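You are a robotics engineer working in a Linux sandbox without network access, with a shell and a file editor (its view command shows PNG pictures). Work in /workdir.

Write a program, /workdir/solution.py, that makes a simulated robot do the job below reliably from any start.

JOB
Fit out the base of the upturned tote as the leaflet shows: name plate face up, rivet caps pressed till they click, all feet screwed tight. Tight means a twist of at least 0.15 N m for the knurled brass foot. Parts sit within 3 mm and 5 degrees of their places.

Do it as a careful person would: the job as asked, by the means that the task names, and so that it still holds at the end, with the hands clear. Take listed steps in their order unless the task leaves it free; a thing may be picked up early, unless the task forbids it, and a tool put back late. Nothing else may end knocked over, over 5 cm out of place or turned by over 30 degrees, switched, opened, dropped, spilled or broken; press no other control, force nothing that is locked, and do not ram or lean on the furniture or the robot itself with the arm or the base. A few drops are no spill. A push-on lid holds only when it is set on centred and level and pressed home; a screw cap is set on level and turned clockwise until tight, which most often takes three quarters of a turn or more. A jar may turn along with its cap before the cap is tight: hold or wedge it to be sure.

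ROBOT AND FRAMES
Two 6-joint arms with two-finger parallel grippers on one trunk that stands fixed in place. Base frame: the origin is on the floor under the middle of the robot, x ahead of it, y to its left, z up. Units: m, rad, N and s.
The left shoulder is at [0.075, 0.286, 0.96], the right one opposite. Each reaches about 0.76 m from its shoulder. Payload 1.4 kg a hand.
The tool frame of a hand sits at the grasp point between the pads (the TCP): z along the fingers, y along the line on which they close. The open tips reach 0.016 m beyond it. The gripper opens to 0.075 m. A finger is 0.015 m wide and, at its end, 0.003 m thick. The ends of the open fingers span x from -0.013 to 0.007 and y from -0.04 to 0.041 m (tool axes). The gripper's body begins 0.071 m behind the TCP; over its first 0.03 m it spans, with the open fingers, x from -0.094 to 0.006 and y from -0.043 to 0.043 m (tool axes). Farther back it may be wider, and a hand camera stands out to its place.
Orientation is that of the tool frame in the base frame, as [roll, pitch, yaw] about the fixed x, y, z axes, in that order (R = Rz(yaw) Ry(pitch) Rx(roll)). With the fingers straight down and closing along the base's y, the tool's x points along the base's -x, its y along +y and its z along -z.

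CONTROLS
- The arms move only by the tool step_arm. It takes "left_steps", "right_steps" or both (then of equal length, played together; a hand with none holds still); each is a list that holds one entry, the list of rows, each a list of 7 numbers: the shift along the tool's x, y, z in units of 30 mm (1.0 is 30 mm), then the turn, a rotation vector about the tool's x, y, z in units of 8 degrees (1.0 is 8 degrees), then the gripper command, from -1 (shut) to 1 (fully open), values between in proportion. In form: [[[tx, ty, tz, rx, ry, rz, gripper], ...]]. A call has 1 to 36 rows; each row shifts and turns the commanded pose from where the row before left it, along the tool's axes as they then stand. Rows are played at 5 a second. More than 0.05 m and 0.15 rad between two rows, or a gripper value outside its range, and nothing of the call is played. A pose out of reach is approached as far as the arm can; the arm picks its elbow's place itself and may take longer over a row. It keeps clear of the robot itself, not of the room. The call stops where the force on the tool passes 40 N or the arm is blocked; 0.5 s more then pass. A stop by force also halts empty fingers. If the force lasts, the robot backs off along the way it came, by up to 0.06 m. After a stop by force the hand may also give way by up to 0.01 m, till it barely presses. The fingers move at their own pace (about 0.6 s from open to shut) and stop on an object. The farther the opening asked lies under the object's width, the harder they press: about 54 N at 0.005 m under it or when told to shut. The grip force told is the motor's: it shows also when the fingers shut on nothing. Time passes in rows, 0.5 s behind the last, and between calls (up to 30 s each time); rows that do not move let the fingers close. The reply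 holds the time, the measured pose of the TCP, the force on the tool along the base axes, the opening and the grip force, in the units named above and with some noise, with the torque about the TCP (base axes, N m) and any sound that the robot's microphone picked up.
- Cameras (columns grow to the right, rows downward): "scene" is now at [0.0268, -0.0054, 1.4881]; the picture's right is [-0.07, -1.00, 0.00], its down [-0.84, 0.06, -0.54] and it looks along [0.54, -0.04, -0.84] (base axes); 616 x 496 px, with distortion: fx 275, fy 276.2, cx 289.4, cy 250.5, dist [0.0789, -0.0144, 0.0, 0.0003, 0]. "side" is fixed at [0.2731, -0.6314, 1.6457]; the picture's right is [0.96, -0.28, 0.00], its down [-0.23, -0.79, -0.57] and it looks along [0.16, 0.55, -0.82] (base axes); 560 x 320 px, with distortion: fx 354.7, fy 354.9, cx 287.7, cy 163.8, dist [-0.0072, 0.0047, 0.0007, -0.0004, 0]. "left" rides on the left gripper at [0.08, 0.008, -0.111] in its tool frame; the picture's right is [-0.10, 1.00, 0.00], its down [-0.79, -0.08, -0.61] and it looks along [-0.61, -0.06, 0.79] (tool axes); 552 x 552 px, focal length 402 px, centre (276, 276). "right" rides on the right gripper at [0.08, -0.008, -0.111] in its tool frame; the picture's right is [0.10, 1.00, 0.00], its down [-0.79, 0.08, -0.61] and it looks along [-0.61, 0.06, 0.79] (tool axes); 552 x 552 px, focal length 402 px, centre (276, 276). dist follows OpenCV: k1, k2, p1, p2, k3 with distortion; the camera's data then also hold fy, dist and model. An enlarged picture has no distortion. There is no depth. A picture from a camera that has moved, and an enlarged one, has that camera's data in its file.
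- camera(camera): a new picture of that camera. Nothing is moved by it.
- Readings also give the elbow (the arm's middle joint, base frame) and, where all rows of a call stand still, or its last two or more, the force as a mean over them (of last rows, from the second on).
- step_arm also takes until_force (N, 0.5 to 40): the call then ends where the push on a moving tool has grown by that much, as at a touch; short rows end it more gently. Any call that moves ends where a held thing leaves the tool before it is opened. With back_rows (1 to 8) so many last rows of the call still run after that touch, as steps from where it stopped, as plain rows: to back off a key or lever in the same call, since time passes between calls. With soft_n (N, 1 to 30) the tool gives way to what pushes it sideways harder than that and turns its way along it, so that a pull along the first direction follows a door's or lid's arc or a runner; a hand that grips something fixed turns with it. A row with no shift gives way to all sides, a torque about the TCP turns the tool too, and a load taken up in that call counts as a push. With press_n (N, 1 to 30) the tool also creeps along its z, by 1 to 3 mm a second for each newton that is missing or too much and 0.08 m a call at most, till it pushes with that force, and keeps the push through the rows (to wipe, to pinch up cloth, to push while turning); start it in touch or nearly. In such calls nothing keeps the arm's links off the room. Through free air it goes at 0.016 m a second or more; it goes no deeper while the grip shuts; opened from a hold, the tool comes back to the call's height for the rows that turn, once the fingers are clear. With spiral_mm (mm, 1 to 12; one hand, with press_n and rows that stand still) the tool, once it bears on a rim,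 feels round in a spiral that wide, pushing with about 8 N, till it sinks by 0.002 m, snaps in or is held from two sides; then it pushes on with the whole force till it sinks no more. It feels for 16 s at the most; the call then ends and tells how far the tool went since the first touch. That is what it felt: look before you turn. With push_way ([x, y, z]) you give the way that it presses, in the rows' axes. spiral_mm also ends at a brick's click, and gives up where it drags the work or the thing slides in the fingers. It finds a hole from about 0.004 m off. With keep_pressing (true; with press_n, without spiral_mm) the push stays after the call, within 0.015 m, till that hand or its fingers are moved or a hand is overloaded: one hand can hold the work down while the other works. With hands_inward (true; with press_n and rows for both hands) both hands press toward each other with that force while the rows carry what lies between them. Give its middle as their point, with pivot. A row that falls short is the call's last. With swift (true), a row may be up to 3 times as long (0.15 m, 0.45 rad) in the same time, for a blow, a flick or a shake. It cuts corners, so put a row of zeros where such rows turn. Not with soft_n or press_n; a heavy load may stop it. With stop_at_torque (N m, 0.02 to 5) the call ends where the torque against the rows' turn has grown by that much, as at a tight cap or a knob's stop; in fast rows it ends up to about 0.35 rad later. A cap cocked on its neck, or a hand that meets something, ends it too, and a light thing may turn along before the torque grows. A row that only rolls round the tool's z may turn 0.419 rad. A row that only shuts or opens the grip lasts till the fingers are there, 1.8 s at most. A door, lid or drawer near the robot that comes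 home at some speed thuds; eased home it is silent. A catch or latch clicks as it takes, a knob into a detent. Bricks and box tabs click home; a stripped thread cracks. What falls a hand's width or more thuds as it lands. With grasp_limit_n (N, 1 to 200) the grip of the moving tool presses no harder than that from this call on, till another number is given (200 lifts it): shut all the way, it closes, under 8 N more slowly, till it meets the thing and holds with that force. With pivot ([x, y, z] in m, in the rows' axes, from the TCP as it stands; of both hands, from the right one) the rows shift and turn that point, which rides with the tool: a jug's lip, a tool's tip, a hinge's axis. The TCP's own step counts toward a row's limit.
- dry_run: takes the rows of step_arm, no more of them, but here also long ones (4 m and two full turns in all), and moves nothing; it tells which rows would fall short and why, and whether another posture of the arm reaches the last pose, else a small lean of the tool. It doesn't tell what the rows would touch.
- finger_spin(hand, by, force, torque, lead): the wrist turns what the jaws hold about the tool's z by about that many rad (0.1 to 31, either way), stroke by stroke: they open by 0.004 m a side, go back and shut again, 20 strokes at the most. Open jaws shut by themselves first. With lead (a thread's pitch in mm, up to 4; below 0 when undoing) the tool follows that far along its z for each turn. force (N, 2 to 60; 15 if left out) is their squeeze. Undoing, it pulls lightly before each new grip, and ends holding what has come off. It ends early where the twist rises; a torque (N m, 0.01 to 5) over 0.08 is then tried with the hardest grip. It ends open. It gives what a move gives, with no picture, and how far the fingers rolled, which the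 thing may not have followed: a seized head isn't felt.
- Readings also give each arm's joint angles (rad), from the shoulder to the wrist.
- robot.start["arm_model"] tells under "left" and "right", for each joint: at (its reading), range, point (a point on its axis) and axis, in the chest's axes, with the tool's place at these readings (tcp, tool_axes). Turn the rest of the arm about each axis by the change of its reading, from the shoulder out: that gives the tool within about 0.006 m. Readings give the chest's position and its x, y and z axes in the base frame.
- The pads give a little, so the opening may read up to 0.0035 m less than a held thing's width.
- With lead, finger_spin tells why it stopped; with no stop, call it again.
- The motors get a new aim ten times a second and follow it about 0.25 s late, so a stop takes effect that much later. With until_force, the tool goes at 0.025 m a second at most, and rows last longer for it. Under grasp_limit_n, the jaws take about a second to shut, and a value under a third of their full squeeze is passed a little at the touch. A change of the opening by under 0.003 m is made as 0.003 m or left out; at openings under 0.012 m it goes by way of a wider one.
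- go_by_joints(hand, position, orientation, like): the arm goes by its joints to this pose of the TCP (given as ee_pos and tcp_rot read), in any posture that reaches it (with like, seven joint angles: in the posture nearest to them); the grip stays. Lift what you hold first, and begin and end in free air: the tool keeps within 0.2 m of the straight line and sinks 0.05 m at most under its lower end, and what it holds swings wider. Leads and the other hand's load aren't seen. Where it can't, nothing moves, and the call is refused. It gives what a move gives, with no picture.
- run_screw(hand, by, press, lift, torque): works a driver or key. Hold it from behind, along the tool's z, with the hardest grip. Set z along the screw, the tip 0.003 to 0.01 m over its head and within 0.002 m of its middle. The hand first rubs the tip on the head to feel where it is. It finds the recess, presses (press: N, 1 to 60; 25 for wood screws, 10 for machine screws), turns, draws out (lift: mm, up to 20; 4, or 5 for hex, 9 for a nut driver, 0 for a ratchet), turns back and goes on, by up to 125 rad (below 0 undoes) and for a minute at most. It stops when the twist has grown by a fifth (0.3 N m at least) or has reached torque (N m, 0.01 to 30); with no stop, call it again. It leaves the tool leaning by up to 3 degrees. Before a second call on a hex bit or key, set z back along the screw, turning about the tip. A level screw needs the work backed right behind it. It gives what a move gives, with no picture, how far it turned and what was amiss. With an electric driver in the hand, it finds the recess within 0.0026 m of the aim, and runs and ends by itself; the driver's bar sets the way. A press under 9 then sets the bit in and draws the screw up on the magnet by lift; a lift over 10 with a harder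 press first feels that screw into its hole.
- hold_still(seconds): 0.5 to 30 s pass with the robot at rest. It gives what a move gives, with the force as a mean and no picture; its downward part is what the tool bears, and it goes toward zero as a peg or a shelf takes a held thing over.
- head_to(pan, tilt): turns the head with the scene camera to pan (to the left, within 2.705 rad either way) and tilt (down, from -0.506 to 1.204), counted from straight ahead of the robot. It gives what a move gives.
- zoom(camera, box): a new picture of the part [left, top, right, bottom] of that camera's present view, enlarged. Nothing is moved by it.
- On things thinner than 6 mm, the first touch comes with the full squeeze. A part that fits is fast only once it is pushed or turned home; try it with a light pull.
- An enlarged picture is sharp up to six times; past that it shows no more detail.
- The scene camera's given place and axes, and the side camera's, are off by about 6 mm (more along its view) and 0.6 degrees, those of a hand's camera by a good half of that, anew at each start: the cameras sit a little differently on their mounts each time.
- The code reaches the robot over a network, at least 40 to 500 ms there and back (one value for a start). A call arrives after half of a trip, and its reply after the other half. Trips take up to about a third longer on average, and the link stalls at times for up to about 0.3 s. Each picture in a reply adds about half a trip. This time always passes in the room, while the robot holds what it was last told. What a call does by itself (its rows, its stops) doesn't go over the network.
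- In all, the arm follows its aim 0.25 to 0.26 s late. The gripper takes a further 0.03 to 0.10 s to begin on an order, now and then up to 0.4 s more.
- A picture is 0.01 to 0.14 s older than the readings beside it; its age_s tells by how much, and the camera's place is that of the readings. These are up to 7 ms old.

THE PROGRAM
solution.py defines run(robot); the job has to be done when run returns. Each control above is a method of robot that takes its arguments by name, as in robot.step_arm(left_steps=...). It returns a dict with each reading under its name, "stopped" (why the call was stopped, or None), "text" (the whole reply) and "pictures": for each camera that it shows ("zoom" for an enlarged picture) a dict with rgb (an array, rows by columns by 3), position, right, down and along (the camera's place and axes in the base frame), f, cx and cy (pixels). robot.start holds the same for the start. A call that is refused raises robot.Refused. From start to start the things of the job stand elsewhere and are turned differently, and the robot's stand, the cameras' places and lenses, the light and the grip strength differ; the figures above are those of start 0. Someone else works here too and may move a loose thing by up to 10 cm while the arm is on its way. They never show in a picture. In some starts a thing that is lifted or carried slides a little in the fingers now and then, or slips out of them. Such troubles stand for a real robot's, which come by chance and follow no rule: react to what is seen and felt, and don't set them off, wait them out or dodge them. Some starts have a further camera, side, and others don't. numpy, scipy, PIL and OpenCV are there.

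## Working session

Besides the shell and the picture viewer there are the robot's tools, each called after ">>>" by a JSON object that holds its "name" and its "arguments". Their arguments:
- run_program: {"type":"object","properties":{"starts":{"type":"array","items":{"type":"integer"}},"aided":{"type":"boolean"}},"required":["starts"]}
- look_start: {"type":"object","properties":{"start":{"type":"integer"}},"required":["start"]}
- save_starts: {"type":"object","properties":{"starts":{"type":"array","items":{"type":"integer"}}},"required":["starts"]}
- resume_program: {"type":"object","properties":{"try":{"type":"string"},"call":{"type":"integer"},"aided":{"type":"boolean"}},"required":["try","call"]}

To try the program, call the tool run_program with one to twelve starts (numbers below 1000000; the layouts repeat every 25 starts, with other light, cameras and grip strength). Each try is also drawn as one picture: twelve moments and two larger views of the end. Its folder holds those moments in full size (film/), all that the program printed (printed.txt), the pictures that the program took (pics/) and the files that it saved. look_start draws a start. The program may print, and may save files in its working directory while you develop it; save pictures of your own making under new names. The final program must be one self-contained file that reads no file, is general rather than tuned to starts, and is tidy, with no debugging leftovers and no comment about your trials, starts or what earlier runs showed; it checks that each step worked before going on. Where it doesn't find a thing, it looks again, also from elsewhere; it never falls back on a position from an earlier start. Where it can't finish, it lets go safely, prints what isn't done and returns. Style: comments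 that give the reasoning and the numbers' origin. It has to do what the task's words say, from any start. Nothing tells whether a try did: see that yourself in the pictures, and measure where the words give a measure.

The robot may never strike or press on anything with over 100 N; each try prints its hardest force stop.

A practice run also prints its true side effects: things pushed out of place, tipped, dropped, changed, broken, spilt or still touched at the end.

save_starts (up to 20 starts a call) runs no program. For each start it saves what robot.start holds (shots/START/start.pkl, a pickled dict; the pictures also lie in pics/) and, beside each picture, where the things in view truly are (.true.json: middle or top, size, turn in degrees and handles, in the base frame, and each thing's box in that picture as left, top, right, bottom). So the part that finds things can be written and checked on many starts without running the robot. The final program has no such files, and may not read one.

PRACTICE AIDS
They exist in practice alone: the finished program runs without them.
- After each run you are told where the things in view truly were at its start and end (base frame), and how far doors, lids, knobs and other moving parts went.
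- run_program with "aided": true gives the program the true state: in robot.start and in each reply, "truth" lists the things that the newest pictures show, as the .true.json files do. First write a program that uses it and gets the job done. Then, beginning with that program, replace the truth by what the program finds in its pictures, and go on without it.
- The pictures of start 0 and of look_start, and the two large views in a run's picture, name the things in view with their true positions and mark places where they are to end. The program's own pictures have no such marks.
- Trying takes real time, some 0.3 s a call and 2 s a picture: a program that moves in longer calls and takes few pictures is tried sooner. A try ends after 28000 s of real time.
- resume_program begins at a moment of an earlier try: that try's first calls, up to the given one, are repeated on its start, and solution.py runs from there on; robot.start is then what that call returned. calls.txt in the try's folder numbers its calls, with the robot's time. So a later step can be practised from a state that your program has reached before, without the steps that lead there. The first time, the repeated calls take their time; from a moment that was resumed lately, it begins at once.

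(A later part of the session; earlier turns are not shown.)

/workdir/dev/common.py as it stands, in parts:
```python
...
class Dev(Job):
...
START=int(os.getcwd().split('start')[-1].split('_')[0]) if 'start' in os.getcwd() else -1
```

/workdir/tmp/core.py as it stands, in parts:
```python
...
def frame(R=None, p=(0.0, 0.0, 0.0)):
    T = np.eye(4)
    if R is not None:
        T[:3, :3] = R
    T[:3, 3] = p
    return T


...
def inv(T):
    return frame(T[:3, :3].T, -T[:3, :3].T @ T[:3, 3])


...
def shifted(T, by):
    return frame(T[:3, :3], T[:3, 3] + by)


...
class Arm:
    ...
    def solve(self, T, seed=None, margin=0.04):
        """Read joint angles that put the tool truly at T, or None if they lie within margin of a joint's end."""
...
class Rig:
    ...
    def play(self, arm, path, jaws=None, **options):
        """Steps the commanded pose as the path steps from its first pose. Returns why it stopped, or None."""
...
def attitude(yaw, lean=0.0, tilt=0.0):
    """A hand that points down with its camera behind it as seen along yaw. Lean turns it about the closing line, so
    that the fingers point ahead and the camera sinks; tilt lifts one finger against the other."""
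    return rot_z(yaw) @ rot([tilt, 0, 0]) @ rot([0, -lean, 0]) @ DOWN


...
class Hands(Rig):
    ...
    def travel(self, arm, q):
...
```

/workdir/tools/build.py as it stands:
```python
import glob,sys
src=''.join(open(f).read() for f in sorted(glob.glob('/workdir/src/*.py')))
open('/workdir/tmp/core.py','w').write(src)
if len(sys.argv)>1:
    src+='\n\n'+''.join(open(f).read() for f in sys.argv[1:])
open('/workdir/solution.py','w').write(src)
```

```bash
cd /workdir && grep -v "swing\|aside\|seated foot True\| turn .*None" runs/036_start6/printed.txt | sed 's/stopped in row//; s/; the commanded pose is now the measured one//' | cut -c1-170 | head -230
```

```text
left misfit 4.4
right misfit 8.2
58 off [-0.0051  0.0072  0.    ] 0.03293084797440594
kept state at call 58
66 inspect plate right 1.03 [457.3, -289.2, 757.0] 0
70 inspect runner left 1.09 [421.5, 220.0, 757.0] 0
73 inspect runner left 1.08 [488.1, 217.5, 757.0] 0
76 inspect foot left 1.04 [284.3, 147.3, 749.0] 0
80 inspect foot right -0.45 [290.9, -381.0, 749.0] 0
84 inspect foot left 1.09 [273.8, 277.6, 749.0] 0
88 inspect cap right 1.21 [277.1, -250.6, 749.0] 0
91 inspect cap right 1.48 [375.0, -356.7, 749.0] 0
94 search left 48.0 144.1
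98 search right 36.2 100.9
101 search right 18.5 68.3
106 inspect foot right 1.08 [343.9, -323.9, 749.0] 0
111 inspect foot left 1.07 [541.5, -6.4, 749.0] 0
kept found at call 111
111 places [20.0, 3.6, 3.4, 4.2, 4.2, 3.6, 6.5, 4.2, 23.0, 4.4]
111 room [-37.0, 0.0] 0
111 walk [[-37.0, 0.0, 0.0], [-37.0, 0.0, 0.0]]
149 walk [[-3.7, -4.1, 0.0], [-34.8, -0.6, 0.0]]
184 walk [[-1.7, 1.3, 0.0], [0.2, 1.2, 0.0]]
184 choose plate [457.3, -289.2, 757.0] right 0.17 -5
188 spot plate 1.05 [0.5, -0.0, 0.0] 0
Fitting a plate: the plate is not in the hand.
216 seated plate False [0.0, 0.0, 0.0] 0.0
225 inspect plate right 1.14 [457.7, -291.9, 757.0] 0
225 places [0.4, 3.6, 3.4, 4.2, 4.1, 3.6, 5.0, 4.1, 4.2, 4.4]
225 room [0.0, 0.0] 0
225 choose plate [457.7, -291.9, 757.0] right 0.17 5
229 spot plate 1.14 [1.7, 2.5, 0.0] 0
240 going on 0.1 True 5
251 aim [[0.1, 0.0], [0.1, -0.0]] over [[0.3, 0.7, 13.5], [0.3, 0.5, 13.4]]
254 dab [[-0.7, 1.7, 12.2], [-0.7, 1.4, 12.3]] [[-0.5, 1.9, 9.9], [-0.5, 1.8, 10.2]] [-0.1, 1.0, 10.5] 0.0 1
262 aim [[1.4, -0.6], [1.4, -0.6]] over [[0.6, -0.4, 14.3], [0.6, -0.8, 14.3]]
265 dab [[0.5, -0.8, 10.4], [0.5, -1.1, 10.4]] [[0.4, 0.0, 5.0], [0.4, -0.2, 5.1]] [0.1, -1.0, 5.5] 0.0 1
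271 seated plate True [0.6, -0.5, 0.9] 0.9
271 DONE ('plate', [-0.9, -1.1, 0.5], 0.0, 0, 'bag', [0.387, -0.067, 0.818], -94.0, 0) t 524.7 cpu 44
kept plate0 at call 271
271 choose cap [277.1, -250.6, 749.0] right 0.0 0
277 spot cap 1.42 [0.9, -2.5, 0.0] 0
292 going on 0.0 True 0
305 aim [[0.0, -0.1]] over [[0.4, -0.6, 11.8]]
309 dab [[0.4, -1.1, 9.2]] [[-0.3, 0.2, 4.6]] [-32.1, -0.2, 9.5] 240.0 2
315 seated cap True [-31.1, -0.3, 5.4] 2.2
328 press 12 11.6 [-1.5, -1.5, 2.6] False None
329 HEARD : snap
329 press 19 18.7 [-1.1, -1.7, 4.7] True None
333 seated cap True [-31.5, -0.2, 3.3] 0.5
333 DONE ('cap', [-30.1, -0.1, 8.5], 240.0, 0, 'bag', [0.387, -0.066, 0.818], -94.0, 0) t 597.0 cpu 45
kept cap0 at call 333
333 choose cap [375.0, -356.7, 749.0] right 0.0 0
337 spot cap 1.28 [-0.6, -1.0, 0.0] 0
346 going on 0.0 True 0
358 aim [[0.0, -0.0]] over [[-0.1, -0.7, 11.7]]
362 dab [[-0.3, -0.5, 8.7]] [[0.2, -0.6, 5.4]] [31.1, -0.8, 9.5] -26.0 1
368 seated cap True [31.2, -0.5, 6.0] 0.6
381 press 12 11.8 [-1.8, -2.3, 1.9] False None
382 HEARD : snap
382 press 19 17.3 [-2.0, -3.1, 3.7] True None
386 seated cap True [31.0, -0.1, 4.2] 0.1
386 DONE ('cap', [31.1, -0.8, 8.5], -27.0, 0, 'bag', [0.387, -0.066, 0.818], -94.0, 0) t 656.6 cpu 47
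kept cap1 at call 386
386 choose runner [421.5, 220.0, 757.0] left 0.49 30
392 spot runner 1.23 [-1.2, 0.7, 0.0] 0
410 going on 0.28 True 30
420 aim [[-0.3, -0.2], [-0.3, -0.1]] over [[-0.8, -0.5, 17.2], [-0.8, 0.1, 17.5]]
423 dab [[-0.2, -0.3, 13.5], [-0.2, 0.3, 13.4]] [[-0.3, 0.5, 5.8], [-0.3, 0.7, 5.5]] [0.4, 37.1, 8.5] -1.0 0
429 seated runner True [-0.9, 36.7, -0.9] 0.4
429 DONE ('runner', [0.5, 36.1, 1.5], 0.0, 0, 'bag', [0.387, -0.066, 0.818], -94.0, 0) t 712.7 cpu 49
kept runner0 at call 429
429 choose runner [488.1, 217.5, 757.0] left 0.21 5
434 spot runner 1.27 [-0.3, -2.1, 0.0] 0
445 going on 0.17 True 5
456 aim [[-0.0, -0.1], [-0.0, 0.1]] over [[0.4, 0.5, 18.2], [0.4, 0.9, 15.7]]
459 dab [[0.9, 1.6, 14.1], [0.9, 1.9, 11.5]] [[0.8, 1.0, 11.6], [0.8, 1.8, 7.5]] [0.5, -36.1, 9.5] 179.0 4
464 aim [[0.1, -0.5], [0.1, 0.2]] over [[0.1, -0.3, 16.2], [0.1, 0.9, 17.2]]
467 dab [[-1.1, 0.5, 12.4], [-1.1, 2.3, 13.8]] [[-0.1, -0.2, 7.4], [-0.1, 0.1, 7.1]] [-0.4, -37.1, 6.5] 179.0 3
473 seated runner True [-0.0, -37.2, -0.7] 0.4
473 DONE ('runner', [-0.4, -37.1, 1.5], 179.0, 0, 'bag', [0.387, -0.066, 0.818], -94.0, 0) t 765.3 cpu 51
kept runner1 at call 473
473 choose foot [284.3, 147.3, 749.0] left 0.0 0
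478 spot foot 0.97 [-0.9, 2.5, 0.0] 0
497 going on 0.0 True 0
498 STOPPED  4 (left hand): the held thing left the tool
Fitting a foot: the way was cut short:  4 (left hand): the held thing left the tool.
Fitting a foot: the foot is not on its pins.
522 stroke left 1.05 10.0 23.0 -127.0
Fitting a foot: the foot is not on its stud.
560 inspect foot left 1.62 [267.6, 180.0, 764.7] 180
560 places [0.4, 4.2, 5.0, 4.9, 3.6, 4.4, 4.1, 3.4, 4.2, 4.1, 3.6, 5.0, 4.1, 4.2, 4.4]
560 room [0.0, 0.0] 0
560 choose foot [273.8, 277.6, 749.0] left 0.0 0
564 spot foot 1.02 [-2.1, -0.7, 0.0] 0
580 going on 0.0 True 0
594 aim [[0.0, -0.0]] over [[0.3, 0.0, 13.7]]
598 dab [[0.1, 0.6, 11.1]] [[-0.1, 0.8, 10.5]] [-84.8, 37.2, 16.5] 83.0 0
607 aim [[0.8, -1.5]] over [[-0.3, -1.7, 14.2]]
611 dab [[-0.1, -1.6, 14.0]] [[-0.2, -1.9, 13.8]] [-84.7, 35.2, 20.5] 84.0 0
628 aim [[0.8, -1.3]] over [[0.9, -0.5, 18.8]]
632 dab [[0.4, 0.6, 13.9]] [[-0.2, 0.8, 10.3]] [-84.8, 37.2, 16.5] 86.0 0
641 aim [[1.3, -1.9]] over [[1.8, -1.1, 17.0]]
645 dab [[2.3, -0.0, 13.9]] [[2.4, -0.2, 14.2]] [-81.7, 36.4, 20.5] 86.0 1
662 aim [[0.8, -2.2]] over [[1.5, -1.9, 16.8]]
666 dab [[1.9, -1.7, 14.4]] [[1.6, -1.7, 14.0]] [-82.6, 34.3, 20.5] 87.0 1
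683 aim [[0.2, -1.4]] over [[0.5, -2.0, 14.4]]
687 dab [[0.5, -1.6, 14.1]] [[1.1, -1.9, 14.0]] [-82.6, 34.3, 20.5] 87.0 1
704 aim [[-0.6, -0.6]] over [[-1.0, -0.6, 14.7]]
708 dab [[-0.2, -0.2, 12.9]] [[-0.2, 0.5, 9.8]] [-84.9, 38.2, 16.5] 90.0 0
717 aim [[0.6, -1.7]] over [[0.7, -2.4, 14.2]]
721 dab [[0.7, -1.3, 13.8]] [[1.0, -1.6, 13.7]] [-83.7, 36.2, 20.5] 92.0 0
730 aim [[-1.3, -0.3]] over [[-2.2, 0.0, 13.6]]
734 dab [[-1.4, 0.8, 12.3]] [[-0.4, 0.5, 9.7]] [-84.9, 38.2, 16.5] 92.0 0
751 aim [[1.4, -3.5]] over [[2.0, -3.8, 17.8]]
755 dab [[1.1, -3.6, 13.4]] [[1.7, -3.6, 13.2]] [-82.5, 33.3, 20.5] 92.0 1
769 aim [[2.0, -2.8]] over [[2.0, -3.8, 14.2]]
773 dab [[2.6, -3.4, 13.7]] [[2.1, -3.4, 13.8]] [-82.6, 34.3, 20.5] 93.0 0
782 aim [[-0.5, -0.5]] over [[-0.4, 0.4, 17.3]]
786 dab [[1.2, 0.5, 13.6]] [[-0.1, 0.5, 9.8]] [-84.9, 38.2, 16.5] 93.0 0
803 aim [[-1.7, -0.2]] over [[-1.7, -0.9, 14.0]]
807 dab [[0.2, -0.0, 9.9]] [[-0.3, 0.5, 9.7]] [-84.9, 38.2, 16.5] 95.0 0
815 aim [[-2.5, -0.1]] over [[-2.5, 0.2, 15.4]]
819 dab [[-2.9, 0.6, 13.6]] [[-2.7, 0.2, 13.6]] [-86.9, 38.0, 20.5] 95.0 1
Fitting a foot: the foot does not go on.
831 spot foot 1.09 [2.7, -10.8, -7.2] 0
836 choose foot [343.9, -323.9, 749.0] right 0.16 -10
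840 spot foot 0.93 [-0.2, -0.1, 0.0] 0
853 going on 0.1 True -10
875 aim [[0.0, 0.1]] over [[0.6, 0.5, 17.4]]
879 dab [[0.0, 1.0, 12.3]] [[-0.3, 1.0, 11.8]] [-84.9, 38.2, 18.5] 228.0 1
889 aim [[0.2, -0.9]] over [[-0.1, -0.9, 16.4]]
893 dab [[0.3, 0.2, 12.0]] [[0.4, 0.6, 9.5]] [-84.9, 38.2, 16.5] 226.0 0
906 aim [[-0.3, -1.7]] over [[-0.9, -2.0, 16.0]]
910 dab [[-0.9, -1.5, 13.3]] [[-0.9, -1.8, 13.7]] [-85.7, 35.1, 20.5] 227.0 1
919 aim [[0.1, -1.4]] over [[-0.5, -1.3, 15.2]]
923 dab [[-0.1, -0.3, 12.7]] [[0.5, 0.4, 9.4]] [-84.8, 37.2, 16.5] 226.0 0
929 stroke left 1.25 15.0 -7.0 -117.0
1078 turn 3.96 39  9 (left hand): the torque grew by the amount asked [50.0, 110.0, -80.0] [0.9, -0.9, 0.2] 0.0201 29.1
1086 turn 4.07 4  3 (left hand): the torque grew by the amount asked [-90.0, -10.0, -130.0] [1.2, 0.0, 0.4] 0.0201 28.9
1090 DONE ('foot', [-84.8, 37.2, 12.5], 225.0, 0, 'bag', [0.386, -0.066, 0.818], -94.0, 0) t 1554.8 cpu 112
kept foot0 at call 1090
1090 choose foot [513.1, -141.7, 749.0] right 0.0 0
1097 spot foot 0.97 [-13.5, 0.4, 0.0] 0
1107 going on 0.0 True 0
1120 aim [[0.0, 0.0]] over [[-1.1, 0.2, 16.3]]
1124 dab [[0.8, 0.4, 11.9]] [[1.2, 0.0, 10.8]] [-84.7, -36.0, 16.5] 5.0 0
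1133 aim [[-1.7, -0.9]] over [[-1.6, 0.1, 15.0]]
1137 dab [[-2.0, -0.1, 14.7]] [[-1.6, 0.1, 15.0]] [-87.7, -36.2, 20.5] 4.0 0
1146 aim [[-0.9, -0.9]] over [[-0.8, -0.2, 17.1]]
1150 dab [[-1.8, 0.6, 14.9]] [[-1.4, 0.1, 15.0]] [-87.7, -36.2, 20.5] 4.0 0
1159 aim [[-0.3, -1.4]] over [[0.4, -1.1, 15.0]]
1163 dab [[1.7, -1.0, 10.4]] [[1.3, -0.2, 10.8]] [-84.7, -36.0, 16.5] 4.0 0
1179 aim [[-1.1, -1.3]] over [[-1.8, -2.0, 15.4]]
1183 dab [[-2.1, -1.7, 15.1]] [[-1.6, -2.1, 15.1]] [-87.5, -38.2, 20.5] 4.0 1
1191 aim [[-0.5, -1.1]] over [[-0.9, -0.5, 16.1]]
1195 dab [[-1.6, 0.2, 15.0]] [[-1.6, -0.0, 15.1]] [-87.7, -36.2, 20.5] 4.0 1
1202 aim [[-0.1, -1.4]] over [[-0.4, -1.0, 14.8]]
1206 dab [[0.7, -0.5, 10.7]] [[1.3, -0.2, 10.8]] [-84.7, -36.0, 16.5] 4.0 0
1214 aim [[-1.1, -1.7]] over [[-1.5, -2.3, 15.3]]
1218 dab [[-1.7, -2.3, 14.9]] [[-1.5, -2.3, 15.2]] [-87.5, -38.2, 20.5] 4.0 1
1230 aim [[-0.6, -1.1]] over [[-0.9, -0.4, 15.1]]
1234 dab [[0.2, 0.2, 13.4]] [[1.3, -0.2, 10.9]] [-84.7, -36.0, 16.5] 4.0 0
1246 aim [[-1.3, -1.6]] over [[-1.8, -1.7, 16.2]]
1250 dab [[-2.8, -1.6, 15.3]] [[-2.1, -1.8, 15.3]] [-88.5, -38.3, 20.5] 4.0 1
1262 aim [[-0.4, -1.4]] over [[-0.7, -0.7, 15.6]]
1266 dab [[-1.3, 0.1, 15.1]] [[-1.0, -0.4, 15.2]] [-87.6, -37.2, 20.5] 4.0 1
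1274 aim [[-0.1, -1.8]] over [[-0.3, -1.7, 15.4]]
1278 dab [[-0.9, -1.5, 15.2]] [[-0.4, -1.8, 15.1]] [-86.6, -38.1, 20.5] 4.0 1
1290 aim [[1.3, 0.4]] over [[0.5, 0.3, 15.5]]
1294 dab [[0.3, 0.2, 12.6]] [[1.3, -0.2, 11.0]] [-84.7, -36.0, 16.5] 4.0 0
1306 aim [[-0.2, -1.4]] over [[-0.6, -1.1, 15.4]]
1310 dab [[-0.1, -1.0, 13.9]] [[1.3, -0.1, 11.0]] [-84.6, -37.0, 16.5] 4.0 0
Fitting a foot: the foot does not go on.
1322 spot foot 1.08 [-0.4, -0.9, -4.1] 0
1326 choose foot [409.2, -369.4, 749.0] right 0.0 0
1331 spot foot 1.05 [-0.4, 1.0, 0.0] 0
1349 going on 0.0 True 0
1366 aim [[0.0, -0.0]] over [[-0.1, 0.8, 17.5]]
1370 dab [[-0.2, 0.2, 12.4]] [[0.3, -0.8, 10.0]] [-84.7, -36.0, 16.5] 217.0 0
1376 stroke left 1.0 0.0 47.0 -103.0
1468 turn 3.73 139  29 (left hand): the torque grew by the amount asked [80.0, 20.0, -40.0] [-2.4, 2.7, -0.4] 0.0201 27.6
1480 turn 4.12 3  3 (left hand): the torque grew by the amount asked [70.0, 20.0, -60.0] [3.6, -2.2, 2.3] 0.0204 29.9
1484 DONE ('foot', [-85.7, -36.1, 12.5], 215.0, 0, 'bag', [0.386, -0.066, 0.818], -94.0, 0) t 2049.7 cpu 133
kept foot1 at call 1484
1484 choose foot [541.5, -6.4, 749.0] right 0.38 30
1494 spot foot 1.15 [-0.4, -3.9, 0.0] 0
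1508 going on 0.18 True 30
1519 aim [[-0.1, -0.1]] over [[0.4, 0.5, 15.6]]
1523 dab [[-0.1, 1.5, 15.0]] [[0.9, 0.4, 11.2]] [85.6, 37.1, 18.5] 11.0 1
1531 aim [[1.3, -0.1]] over [[1.4, 0.2, 15.9]]
1535 dab [[1.9, 0.6, 11.5]] [[1.4, 0.6, 11.6]] [86.6, 37.1, 19.5] 11.0 2
1541 aim [[-0.5, -0.8]] over [[0.1, -0.8, 15.6]]
1545 dab [[-0.8, -0.2, 12.0]] [[0.2, 0.4, 8.7]] [84.6, 37.0, 16.5] 10.0 0
1551 stroke right 1.4 0.0 133.0 -17.0
1653 turn 3.73 146  30 (right hand): the torque grew by the amount asked [10.0, 120.0, -50.0] [-0.4, 0.0, -0.2] 0.0201 27.8
1660 turn 4.14 5  3 (right hand): the torque grew by the amount asked [20.0, -80.0, -80.0] [1.9, 2.1, 2.1] 0.0201 28.9
1664 DONE ('foot', [84.6, 37.0, 12.5], 7.0, 0, 'bag', [0.386, -0.066, 0.818], -94.0, 0) t 2357.8 cpu 145
kept foot2 at call 1664
1664 choose foot [267.6, 180.0, 764.7] left 5.05 150
1669 spot foot 1.65 [-0.3, 2.2, 0.0] 180
1682 going on 4.69 False 149
1702 spot foot -0.34 [141.5, -138.9, -85.6] 34
Fitting a foot: the foot is not where it was.
1715 stroke right 1.0 0.0 139.0 -11.0
1766 turn 1.24 102  22 (right hand): the held thing left the tool [-50.0, 20.0, 20.0] [0.5, -0.9, 0.2] 0.0 38.8
1777 STOPPED  1 (right hand): the held thing left the tool
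1784 seated foot False [86.0, -37.0, -4.7] 0.0
Fitting a foot: the foot is not on its stud.
1802 inspect foot right 1.47 [289.8, -334.7, 760.0] 89
1802 places [0.0, 3.1, 3.7, 3.9, 3.1, 3.7, 3.9, 3.1, 3.7, 3.9, 3.1, 3.7, 3.9, 3.1, 3.9]
1802 room [0.0, 0.0] 0
1802 choose foot [289.8, -334.7, 760.0] right 2.88 59
1806 spot foot 0.96 [1.4, 2.0, 0.0] 89
1818 going on 2.49 False 58
1830 spot foot 1.1 [7.2, 4.1, -5.8] 0
1830 choose foot [327.0, 151.8, 749.0] right 0.11 -10
1834 spot foot 0.87 [-10.1, -3.7, 0.0] 0
1850 going on 0.05 True -10
1871 aim [[0.0, 0.0]] over [[-0.4, -0.8, 16.5]]
1875 dab [[-0.5, -0.8, 13.6]] [[-0.6, -0.1, 11.2]] [85.0, -35.9, 19.5] 245.0 4
1884 aim [[0.7, 0.4]] over [[1.0, -0.1, 15.1]]
1888 dab [[0.4, 1.5, 12.4]] [[-0.4, -0.4, 8.8]] [85.0, -35.9, 16.5] 245.0 0
1894 stroke right 1.0 0.0 111.0 -39.0
1990 turn 3.73 143  30 (right hand): the torque grew by the amount asked [-20.0, 140.0, -80.0] [-1.9, -0.1, -0.4] 0.0201 28.4
2002 turn 4.13 5  3 (right hand): the torque grew by the amount asked [0.0, -160.0, -50.0] [1.1, 2.4, 2.7] 0.0204 29.9
2006 DONE ('foot', [85.0, -35.9, 12.5], 241.0, 0, 'bag', [0.38, -0.062, 0.818], -97.0, 0) t 2983.1 cpu 192
kept foot3 at call 2006
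```

```bash
cd /workdir && cat > dev/t18.py <<'EOF'
def run(robot):
    s=Dev(robot); a=s.arms['right' if START==7 else 'left']; s.working=a; out=[]; g=np.random.default_rng(1)
    cmd=[a.read.copy()]; play=s.play
    def rec(arm,path,jaws=None,**o):
        r=play(arm,path,jaws,**o)
        if arm is a: cmd[0]=cmd[0]@inv(path[0])@path[-1]; out.append((tag[0],len(path)-1,cmd[0].copy(),a.read.copy(),a.q.copy(),a.force.copy()))
        return r
    s.play=rec; tag=['go']
    y=-0.08 if START==7 else 0.08
    for P in (frame(attitude(0.5,0.0),(0.42,y,0.93)),frame(attitude(0.0,0.5),(0.50,y,0.93))):
        tag[0]='go'; s.travel(a,a.solve(P))
        def step(d,n): s.play(a,[shifted(cmd[0],d*i/n) for i in range(n+1)])
        for ax in (2,0):
            tag[0]=f'ramp{ax}'
            for w in [1]*5+[-1]*10+[1]*5: step(np.eye(3)[ax]*0.001*w,1)
        for n in (1,4):
            tag[0]=f'rand{n}'; p=np.zeros(3)
            for i in range(25):
                t=g.normal(size=3)*0.002; step(t-p,n); p=t
    pickle.dump((out,{k:v for k,v in robot.start.items()}),open('fr.pkl','wb'))
EOF
python3 tools/build.py dev/common.py dev/t18.py
```

```text
(no output)
```

>>> {"name": "run_program", "arguments": {"starts": [7,6], "aided": true}}

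```text
start 7: the program crashed; ended at 21 s after 20 calls; force stops 0; side effects: none; picture: runs/037_start7/film.png
truly, at the start (base frame, m): upturned tote bag middle [0.431, -0.071, 0.818], turned -169.0 degrees; leather runner middle [0.406, 0.237, 0.759], turned -94.0 degrees; leather runner middle [0.472, 0.233, 0.759], turned -94.0 degrees; brass name plate middle [0.434, -0.266, 0.758], turned -94.0 degrees; rivet cap middle [0.4, -0.202, 0.754], turned -107.0 degrees; rivet cap middle [0.378, -0.265, 0.754], turned 1.0 degrees; knurled brass foot middle [0.534, 0.239, 0.757], turned -89.0 degrees; knurled brass foot middle [0.246, 0.026, 0.757], turned -91.0 degrees; knurled brass foot middle [0.485, -0.334, 0.757], turned 18.0 degrees; knurled brass foot middle [0.342, -0.246, 0.757], turned 112.0 degrees; tote job board middle [0.377, -0.016, 0.748], turned -94.0 degrees
truly, at the end (base frame, m): upturned tote bag middle [0.431, -0.071, 0.818], turned -169.0 degrees; leather runner middle [0.406, 0.237, 0.759], turned -94.0 degrees; leather runner middle [0.472, 0.233, 0.759], turned -94.0 degrees; brass name plate middle [0.434, -0.266, 0.758], turned -94.0 degrees; rivet cap middle [0.4, -0.202, 0.754], turned -107.0 degrees; rivet cap middle [0.378, -0.265, 0.754], turned 1.0 degrees; knurled brass foot middle [0.534, 0.239, 0.757], turned -89.0 degrees; knurled brass foot middle [0.246, 0.026, 0.757], turned -91.0 degrees; knurled brass foot middle [0.485, -0.334, 0.757], turned 18.0 degrees; knurled brass foot middle [0.342, -0.246, 0.757], turned 112.0 degrees; tote job board middle [0.377, -0.016, 0.748], turned -94.0 degrees; tote leaflet middle [0.754, -0.087, 0.873], turned -96.0 degrees
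Traceback (most recent call last):
  File "solution.py", line 2231, in run
    for w in [1]*5+[-1]*10+[1]*5: step(np.eye(3)[ax]*0.001*w,1)
                                  ~~~~^^^^^^^^^^^^^^^^^^^^^^^^^
  File "solution.py", line 2228, in step
    def step(d,n): s.play(a,[shifted(cmd[0],d*i/n) for i in range(n+1)])
                   ~~~~~~^^^^^^^^^^^^^^^^^^^^^^^^^^^^^^^^^^^^^^^^^^^^^^^
  File "solution.py", line 2221, in rec
    r=play(arm,path,jaws,**o)
  File "solution.py", line 569, in play
    stopped = self.call("step_arm", **{arm.hand + "_steps": [rows[i:i + 36]]}, **options)["stopped"]
              ~~~~~~~~~^^^^^^^^^^^^^^^^^^^^^^^^^^^^^^^^^^^^^^^^^^^^^^^^^^^^^^^^^^^^^^^^^^
  File "solution.py", line 2204, in call
    r=super().call(control,**k)
  File "solution.py", line 553, in call
    self.reply = getattr(self.robot, control)(**arguments)
                 ~~~~~~~~~~~~~~~~~~~~~~~~~~~~^^^^^^^^^^^^^
  File "solution.py", line 2124, in f
    r=getattr(s.r,name)(**k); s.n+=1
Refused: -295988.6173248291 is not a number from -50 to 50

start 6: the program crashed; ended at 39 s after 38 calls; force stops 0; side effects: none; picture: runs/037_start6/film.png
truly, at the start (base frame, m): upturned tote bag middle [0.422, -0.066, 0.818], turned -95.0 degrees; leather runner middle [0.438, 0.208, 0.759], turned -95.0 degrees; leather runner middle [0.504, 0.203, 0.759], turned -95.0 degrees; brass name plate middle [0.458, -0.295, 0.758], turned -95.0 degrees; rivet cap middle [0.277, -0.255, 0.754], turned 58.0 degrees; rivet cap middle [0.373, -0.359, 0.754], turned 152.0 degrees; knurled brass foot middle [0.3, 0.144, 0.757], turned -100.0 degrees; knurled brass foot middle [0.293, 0.272, 0.757], turned 9.0 degrees; knurled brass foot middle [0.549, -0.019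, 0.757], turned 49.0 degrees; knurled brass foot middle [0.288, -0.364, 0.757], turned -153.0 degrees; tote job board middle [0.404, -0.045, 0.748], turned -95.0 degrees
truly, at the end (base frame, m): upturned tote bag middle [0.422, -0.066, 0.818], turned -95.0 degrees; leather runner middle [0.438, 0.208, 0.759], turned -95.0 degrees; leather runner middle [0.504, 0.203, 0.759], turned -95.0 degrees; brass name plate middle [0.458, -0.295, 0.758], turned -95.0 degrees; rivet cap middle [0.277, -0.255, 0.754], turned 58.0 degrees; rivet cap middle [0.373, -0.359, 0.754], turned 152.0 degrees; knurled brass foot middle [0.3, 0.144, 0.757], turned -100.0 degrees; knurled brass foot middle [0.293, 0.272, 0.757], turned 9.0 degrees; knurled brass foot middle [0.549, -0.019, 0.757], turned 49.0 degrees; knurled brass foot middle [0.288, -0.364, 0.757], turned -153.0 degrees; tote job board middle [0.404, -0.045, 0.748], turned -95.0 degrees; tote leaflet middle [0.742, -0.001, 0.873], turned -85.0 degrees
Traceback (most recent call last):
  File "solution.py", line 2231, in run
    for w in [1]*5+[-1]*10+[1]*5: step(np.eye(3)[ax]*0.001*w,1)
                                  ~~~~^^^^^^^^^^^^^^^^^^^^^^^^^
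  File "solution.py", line 2228, in step
    def step(d,n): s.play(a,[shifted(cmd[0],d*i/n) for i in range(n+1)])
                   ~~~~~~^^^^^^^^^^^^^^^^^^^^^^^^^^^^^^^^^^^^^^^^^^^^^^^
  File "solution.py", line 2221, in rec
    r=play(arm,path,jaws,**o)
  File "solution.py", line 569, in play
    stopped = self.call("step_arm", **{arm.hand + "_steps": [rows[i:i + 36]]}, **options)["stopped"]
              ~~~~~~~~~^^^^^^^^^^^^^^^^^^^^^^^^^^^^^^^^^^^^^^^^^^^^^^^^^^^^^^^^^^^^^^^^^^
  File "solution.py", line 2204, in call
    r=super().call(control,**k)
  File "solution.py", line 553, in call
    self.reply = getattr(self.robot, control)(**arguments)
                 ~~~~~~~~~~~~~~~~~~~~~~~~~~~~^^^^^^^^^^^^^
  File "solution.py", line 2124, in f
    r=getattr(s.r,name)(**k); s.n+=1
Refused: row 1 steps farther than a row can; nothing moved
```

```bash
cd /workdir && sed -i 's/cmd\[0\]=cmd\[0\]@inv(path\[0\])@path\[-1\];/cmd[0]=nudge(unnudge(cmd[0]@inv(path[0])@path[-1]));/' dev/t18.py && python3 tools/build.py dev/common.py dev/t18.py
```

```text
(no output)
```

>>> {"name": "run_program", "arguments": {"starts": [7,6]}}

```text
start 7: the program ran to its end; ended at 196 s after 183 calls; force stops 0; side effects: none; picture: runs/038_start7/film.png
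truly, at the start (base frame, m): upturned tote bag middle [0.431, -0.071, 0.818], turned -169.0 degrees; leather runner middle [0.406, 0.237, 0.759], turned -94.0 degrees; leather runner middle [0.472, 0.233, 0.759], turned -94.0 degrees; brass name plate middle [0.434, -0.266, 0.758], turned -94.0 degrees; rivet cap middle [0.4, -0.202, 0.754], turned -107.0 degrees; rivet cap middle [0.378, -0.265, 0.754], turned 1.0 degrees; knurled brass foot middle [0.534, 0.239, 0.757], turned -89.0 degrees; knurled brass foot middle [0.246, 0.026, 0.757], turned -91.0 degrees; knurled brass foot middle [0.485, -0.334, 0.757], turned 18.0 degrees; knurled brass foot middle [0.342, -0.246, 0.757], turned 112.0 degrees; tote job board middle [0.377, -0.016, 0.748], turned -94.0 degrees
truly, at the end (base frame, m): upturned tote bag middle [0.431, -0.071, 0.818], turned -169.0 degrees; leather runner middle [0.406, 0.237, 0.759], turned -94.0 degrees; leather runner middle [0.472, 0.233, 0.759], turned -94.0 degrees; brass name plate middle [0.434, -0.266, 0.758], turned -94.0 degrees; rivet cap middle [0.4, -0.202, 0.754], turned -107.0 degrees; rivet cap middle [0.378, -0.265, 0.754], turned 1.0 degrees; knurled brass foot middle [0.534, 0.239, 0.757], turned -89.0 degrees; knurled brass foot middle [0.246, 0.026, 0.757], turned -91.0 degrees; knurled brass foot middle [0.485, -0.334, 0.757], turned 18.0 degrees; knurled brass foot middle [0.342, -0.246, 0.757], turned 112.0 degrees; tote job board middle [0.377, -0.016, 0.748], turned -94.0 degrees; tote leaflet middle [0.754, -0.087, 0.873], turned -96.0 degrees

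start 6: the program ran to its end; ended at 194 s after 183 calls; force stops 0; side effects: none; picture: runs/038_start6/film.png
truly, at the start (base frame, m): upturned tote bag middle [0.422, -0.066, 0.818], turned -95.0 degrees; leather runner middle [0.438, 0.208, 0.759], turned -95.0 degrees; leather runner middle [0.504, 0.203, 0.759], turned -95.0 degrees; brass name plate middle [0.458, -0.295, 0.758], turned -95.0 degrees; rivet cap middle [0.277, -0.255, 0.754], turned 58.0 degrees; rivet cap middle [0.373, -0.359, 0.754], turned 152.0 degrees; knurled brass foot middle [0.3, 0.144, 0.757], turned -100.0 degrees; knurled brass foot middle [0.293, 0.272, 0.757], turned 9.0 degrees; knurled brass foot middle [0.549, -0.019, 0.757], turned 49.0 degrees; knurled brass foot middle [0.288, -0.364, 0.757], turned -153.0 degrees; tote job board middle [0.404, -0.045, 0.748], turned -95.0 degrees
truly, at the end (base frame, m): upturned tote bag middle [0.422, -0.066, 0.818], turned -95.0 degrees; leather runner middle [0.438, 0.208, 0.759], turned -95.0 degrees; leather runner middle [0.504, 0.203, 0.759], turned -95.0 degrees; brass name plate middle [0.458, -0.295, 0.758], turned -95.0 degrees; rivet cap middle [0.277, -0.255, 0.754], turned 58.0 degrees; rivet cap middle [0.373, -0.359, 0.754], turned 152.0 degrees; knurled brass foot middle [0.3, 0.144, 0.757], turned -100.0 degrees; knurled brass foot middle [0.293, 0.272, 0.757], turned 9.0 degrees; knurled brass foot middle [0.549, -0.019, 0.757], turned 49.0 degrees; knurled brass foot middle [0.288, -0.364, 0.757], turned -153.0 degrees; tote job board middle [0.404, -0.045, 0.748], turned -95.0 degrees; tote leaflet middle [0.742, -0.001, 0.873], turned -85.0 degrees
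```

```bash
cd /workdir && ls && wc -l src/*.py && cat src/d_arm.py
```

```text
__pycache__
dev
lib.py
pics
runs
shots
solution.py
src
src_bak1
start0
tmp
tools
    77 src/a_geom.py
    24 src/b_dims.py
   215 src/c_view.py
   218 src/d_arm.py
    60 src/e_rig.py
   110 src/f_move.py
   192 src/g_parts.py
   345 src/h_bench.py
   172 src/i_hands.py
   230 src/i_survey.py
   254 src/j_work.py
   217 src/k_job.py
  2114 total


# ---------------------------------------------------------------------------------------------------------------
# Arms: kinematics, and calibration against the bench
# ---------------------------------------------------------------------------------------------------------------
JOINTS = [0, 1, 3, 4, 5, 6]         # the third of the seven readings is a dummy


def adjoint(T):
    """Carries a small motion (shift, turn) from the frame of T into the frame that T is given in."""
    R, p = T[:3, :3], T[:3, 3]
    return np.block([[R, np.cross(p, R.T).T], [np.zeros((3, 3)), R]])


class Arm:
    """One arm. "Read" poses and angles are those of the motors; "true" ones have the calibrated error added.

    The error has 16 terms: six joint offsets, the sag per N m of the three pitch joints, the play of the first joint,
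    and six for how the camera sits on the hand.
    """
    PRIOR = np.r_[np.zeros(6), rad([0.03, 0.2, 0.3, -0.12]), np.zeros(6)]
    SPREAD = np.r_[rad([1.0, 1.0, 2.5, 2.5, 2.5, 3.0]), rad([0.08, 0.3, 0.4, 0.04]), 0.004, 0.004, 0.008, rad([0.3] * 3)]
    STIFFNESS = vec(80, 80, 75, 11, 10, 10)     # N m/rad, from the force readings against the lag of each joint

    def __init__(self, start, hand, view):
        model = start["arm_model"][hand]
        chest = frame(np.array(start["chest axes"], float).T, start["chest position"])
        self.hand = hand
        self.at = np.array(model["at"])[JOINTS]
        self.limits = np.array(model["range"])[JOINTS].T
        self.limits[0, 2] = 0.45        # the elbow is straight at 0.24, and near there it moves wildly for small steps
        self.points = apply(chest, np.array(model["point"])[JOINTS])
        self.axes = np.array([unit(chest[:3, :3] @ a) for a in np.array(model["axis"])[JOINTS]])
        self.tool_at = chest @ frame(Rotation.from_matrix(np.array(model["tool_axes"]).T).as_matrix(), model["tcp"])
        self.base = self.points[0]
        self.error = self.PRIOR.copy()
        self.way = 0.0                  # the way the first joint last turned, which takes up its play
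        self.q = None
        self.command = None             # joint angles asked of it while it bears on something
        self.setbacks = []              # tool poses at which something went wrong
        self.note(start)
        self.jaw = min(self.width, JAW_OPEN) if start[hand + "_grasp_force"] < 5 else 0.0
        self.mount = inv(self.read) @ view.told
        self.lens = view.f, len(view.rgb)

    def note(self, reply):
        q = np.array(reply[self.hand + "_joint angles"])[JOINTS]
        if self.q is not None:
            self.way = float(np.clip(self.way + (q[0] - self.q[0]) / abs(self.PRIOR[9]), -1, 1))
        self.q = q
        self.read = frame(Rotation.from_euler("xyz", reply[self.hand + "_tcp_rot"]).as_matrix(), reply[self.hand + "_ee_pos"])
        self.width = reply[self.hand + "_width"]
        self.squeeze = reply[self.hand + "_grasp_force"]
        self.force = np.array(reply.get(self.hand + "_mean force", reply[self.hand + "_wrist_force"]), float)
        self.torque = np.array(reply[self.hand + "_torque"], float)

    def chain(self, q):
        """The tool's pose, and a point and the axis of each joint."""
        R, p = np.eye(3), np.zeros(3)
        points, axes = np.empty((6, 3)), np.empty((6, 3))
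        for i in range(6):
            points[i], axes[i] = R @ self.points[i] + p, R @ self.axes[i]
            R = R @ rot(self.axes[i] * (q[i] - self.at[i]))
            p = points[i] - R @ self.points[i]
        return frame(R, p) @ self.tool_at, points, axes

    def error_map(self, q, way):
        """The matrix that turns the first ten error terms into errors of the joint angles."""
        tool, points, axes = self.chain(q)
        masses = [(1.2, (points[1] + points[2]) / 2), (1.0, (points[2] + points[3]) / 2),
                  (1.5, apply(tool, (-0.044, 0, -0.14)))]      # rough; the sag terms take up the scale
        B = np.eye(6, 10)
        for j in (1, 2, 3):
            moment = sum(m * (c - points[j]) for m, c in masses[j - 1:]) * 9.81
            B[j, 5 + j] = moment[0] * axes[j, 1] - moment[1] * axes[j, 0]
        B[0, 9] = way
        return B

    def true_angles(self, q, way=0.0):
        return q + self.error_map(q, way) @ self.error[:10]

    def true_pose(self, q, way=0.0):
        return self.chain(self.true_angles(q, way))[0]

    @property
    def correction(self):
        """Takes read poses near the present one to true poses."""
        return self.true_pose(self.q, self.way) @ inv(self.chain(self.q)[0])

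    @property
    def tool(self):
        return self.correction @ self.read

    @property
    def camera_in_tool(self):
        return self.mount @ nudge(self.error[10:])

    def give(self, q, point, force, torque=(0, 0, 0)):
        """How far the command must lie beyond the joint angles q for the hand to exert a force at a point."""
        _, points, axes = self.chain(self.true_angles(q))
        return (np.cross(axes, point - points) @ force + axes @ torque) / self.STIFFNESS

    def solve(self, T, seed=None, margin=0.04):
        """Read joint angles that put the tool truly at T, or None if they lie within margin of a joint's end."""
        if seed is None:
            azimuth = np.arctan2(*(T[:3, 3] - 0.2 * T[:3, 2] - self.base)[1::-1])
            seed = vec(azimuth * self.axes[0, 2], 0.6, 1.4, 1.0, np.pi / 2, 0.0)
            tool, _, axes = self.chain(seed)
            own_x = tool[:3, :3].T @ T[:3, 0]
            seed[5] = np.clip(np.arctan2(own_x[1], own_x[0]) * (axes[5] @ tool[:3, 2]), -2, 2)
        q = np.array(seed, float)
        low, high = self.limits[0] + margin, self.limits[1] - margin
        last = np.inf
        for i in range(30):
            if i < 8:
                offset = self.true_angles(q) - q
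            tool, points, axes = self.chain(q + offset)
            miss = np.r_[T[:3, 3] - tool[:3, 3], 0.3 * cv2.Rodrigues(T[:3, :3] @ tool[:3, :3].T)[0].ravel()]
            if norm(miss) < 3e-5:
                return q
            if i > 4 and norm(miss) > 0.93 * last:
                return None
            last = norm(miss)
            J = np.vstack([np.cross(axes, tool[:3, 3] - points).T, 0.3 * axes.T])
            step = np.linalg.solve(J.T @ J + 1e-6 * np.eye(6), J.T @ miss)
            q = np.clip(q + step * min(1.0, 0.5 / np.abs(step).max()), low, high)
        return None


def stance_at(arm, q, way=0.0):
    """What the error of a hand's camera depends on."""
    return arm, arm.error_map(q, way), q


class Calibration:
    """Fits both arms' errors, the scene camera's error and the places of the mat and the tote to all views of them and
    of the fingertips. Both are level rectangles of known size, so a view of either gives the camera's pose against it.

    The unknowns, in order: 16 for each arm, 6 for the scene camera, and x, y and yaw for the mat and for the tote.
    """
    TARGETS = (MAT, SEAM)
    SPREAD = np.r_[Arm.SPREAD, Arm.SPREAD, 0.005, 0.005, 0.012, rad([0.5] * 3), [0.05, 0.05, 0.2] * 2]
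    COLUMNS = {"left": slice(0, 16), "right": slice(16, 32)}

    def __init__(self, arms):
        self.arms = arms
        self.scene = np.zeros(6)
        self.places = np.zeros((2, 3))
        self.covariance = np.diag(self.SPREAD ** 2)
        self.views = []
        self.tips = []

    def place(self, i):
        x, y, yaw = self.places[i]
        return flat(x, y, self.TARGETS[i].z, yaw)

    def camera(self, view):
        """The true pose of a picture's camera."""
        if view.stance is None:
            return view.told @ nudge(self.scene)
        arm, B, q = view.stance
        return arm.chain(q + B @ arm.error[:10])[0] @ inv(arm.chain(q)[0]) @ view.told @ nudge(arm.error[10:])

    @staticmethod
    def sensitivity(stance, camera):
        """How a hand's camera moves, in its own axes, with each of the arm's error terms."""
        arm, B, q = stance
        _, points, axes = arm.chain(q + B @ arm.error[:10])
        return np.c_[adjoint(inv(camera)) @ np.vstack([np.cross(points, axes).T, axes.T]) @ B, np.eye(6)]

    def measure(self, view, *reaches):
        """Finds the mat and the seam in a picture, each within its reach of where it should be (0: not at all)."""
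        view.T, view.fits = self.camera(view), []
        for i, reach in enumerate(reaches):
            C = inv(view.T) @ self.place(i)
            fit = reach and self.TARGETS[i].fit(view, aim_at_mat(view, C) @ C if reach > 0.02 else C, reach)
            if fit:
                view.fits.append((i, *fit))
        if view not in self.views:
            self.views.append(view)

    def update(self):
        """Three Gauss-Newton rounds. A view that fits badly counts for little."""
        prior = np.r_[Arm.PRIOR, Arm.PRIOR, np.zeros(6), self.places.ravel()]
        z = np.r_[self.arms["left"].error, self.arms["right"].error, self.scene, self.places.ravel()]
        for slack in (400, 100, 25):
            rows, misses = [], []
            for view in self.views:
                view.T = self.camera(view)
                for i, C, information, _ in view.fits:
                    x, y, _ = self.places[i]
                    J = np.zeros((6, len(z)))
                    J[:, 38 + 3 * i:41 + 3 * i] = adjoint(inv(view.T)) @ np.array(
                        [[1, 0, 0, 0, 0, 0], [0, 1, 0, 0, 0, 0], [y, -x, 0, 0, 0, 1]], float).T
                    if view.stance is None:
                        J[:, 32:38] = -np.eye(6)
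                    else:
                        J[:, self.COLUMNS[view.stance[0].hand]] = -self.sensitivity(view.stance, view.T)
                    weight = np.linalg.cholesky(information).T
                    rows.append(weight @ J)
                    misses.append(weight @ unnudge(inv(view.T) @ self.place(i) @ inv(C)))
            for arm, width, rays in self.tips:
                for side, ray in zip((-1, 1), rays):
                    X = apply(inv(arm.camera_in_tool), TIP_CORNER * (1, side, 1) + (0, side * width / 2, 0))
                    across = np.c_[np.eye(2), -ray[:2]] / 0.00015
                    J = np.zeros((2, len(z)))
                    J[:, self.COLUMNS[arm.hand]][:, 10:] = across @ np.c_[-np.eye(3), np.cross(X, np.eye(3)).T]
                    rows.append(J)
                    misses.append(across @ X)
            self.misfits = [norm(miss) for miss in misses]
            trust = [1 / np.sqrt(1 + misfit ** 2 / slack) for misfit in self.misfits]
            J = np.vstack([np.diag(1 / self.SPREAD)] + [t * row for t, row in zip(trust, rows)])
            miss = np.concatenate([(z - prior) / self.SPREAD] + [t * miss for t, miss in zip(trust, misses)])
            self.covariance = np.linalg.inv(J.T @ J)
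            z = z - self.covariance @ J.T @ miss
            for hand, columns in self.COLUMNS.items():
                self.arms[hand].error = z[columns]
            self.scene, self.places = z[32:38], z[38:].reshape(2, 3)
```

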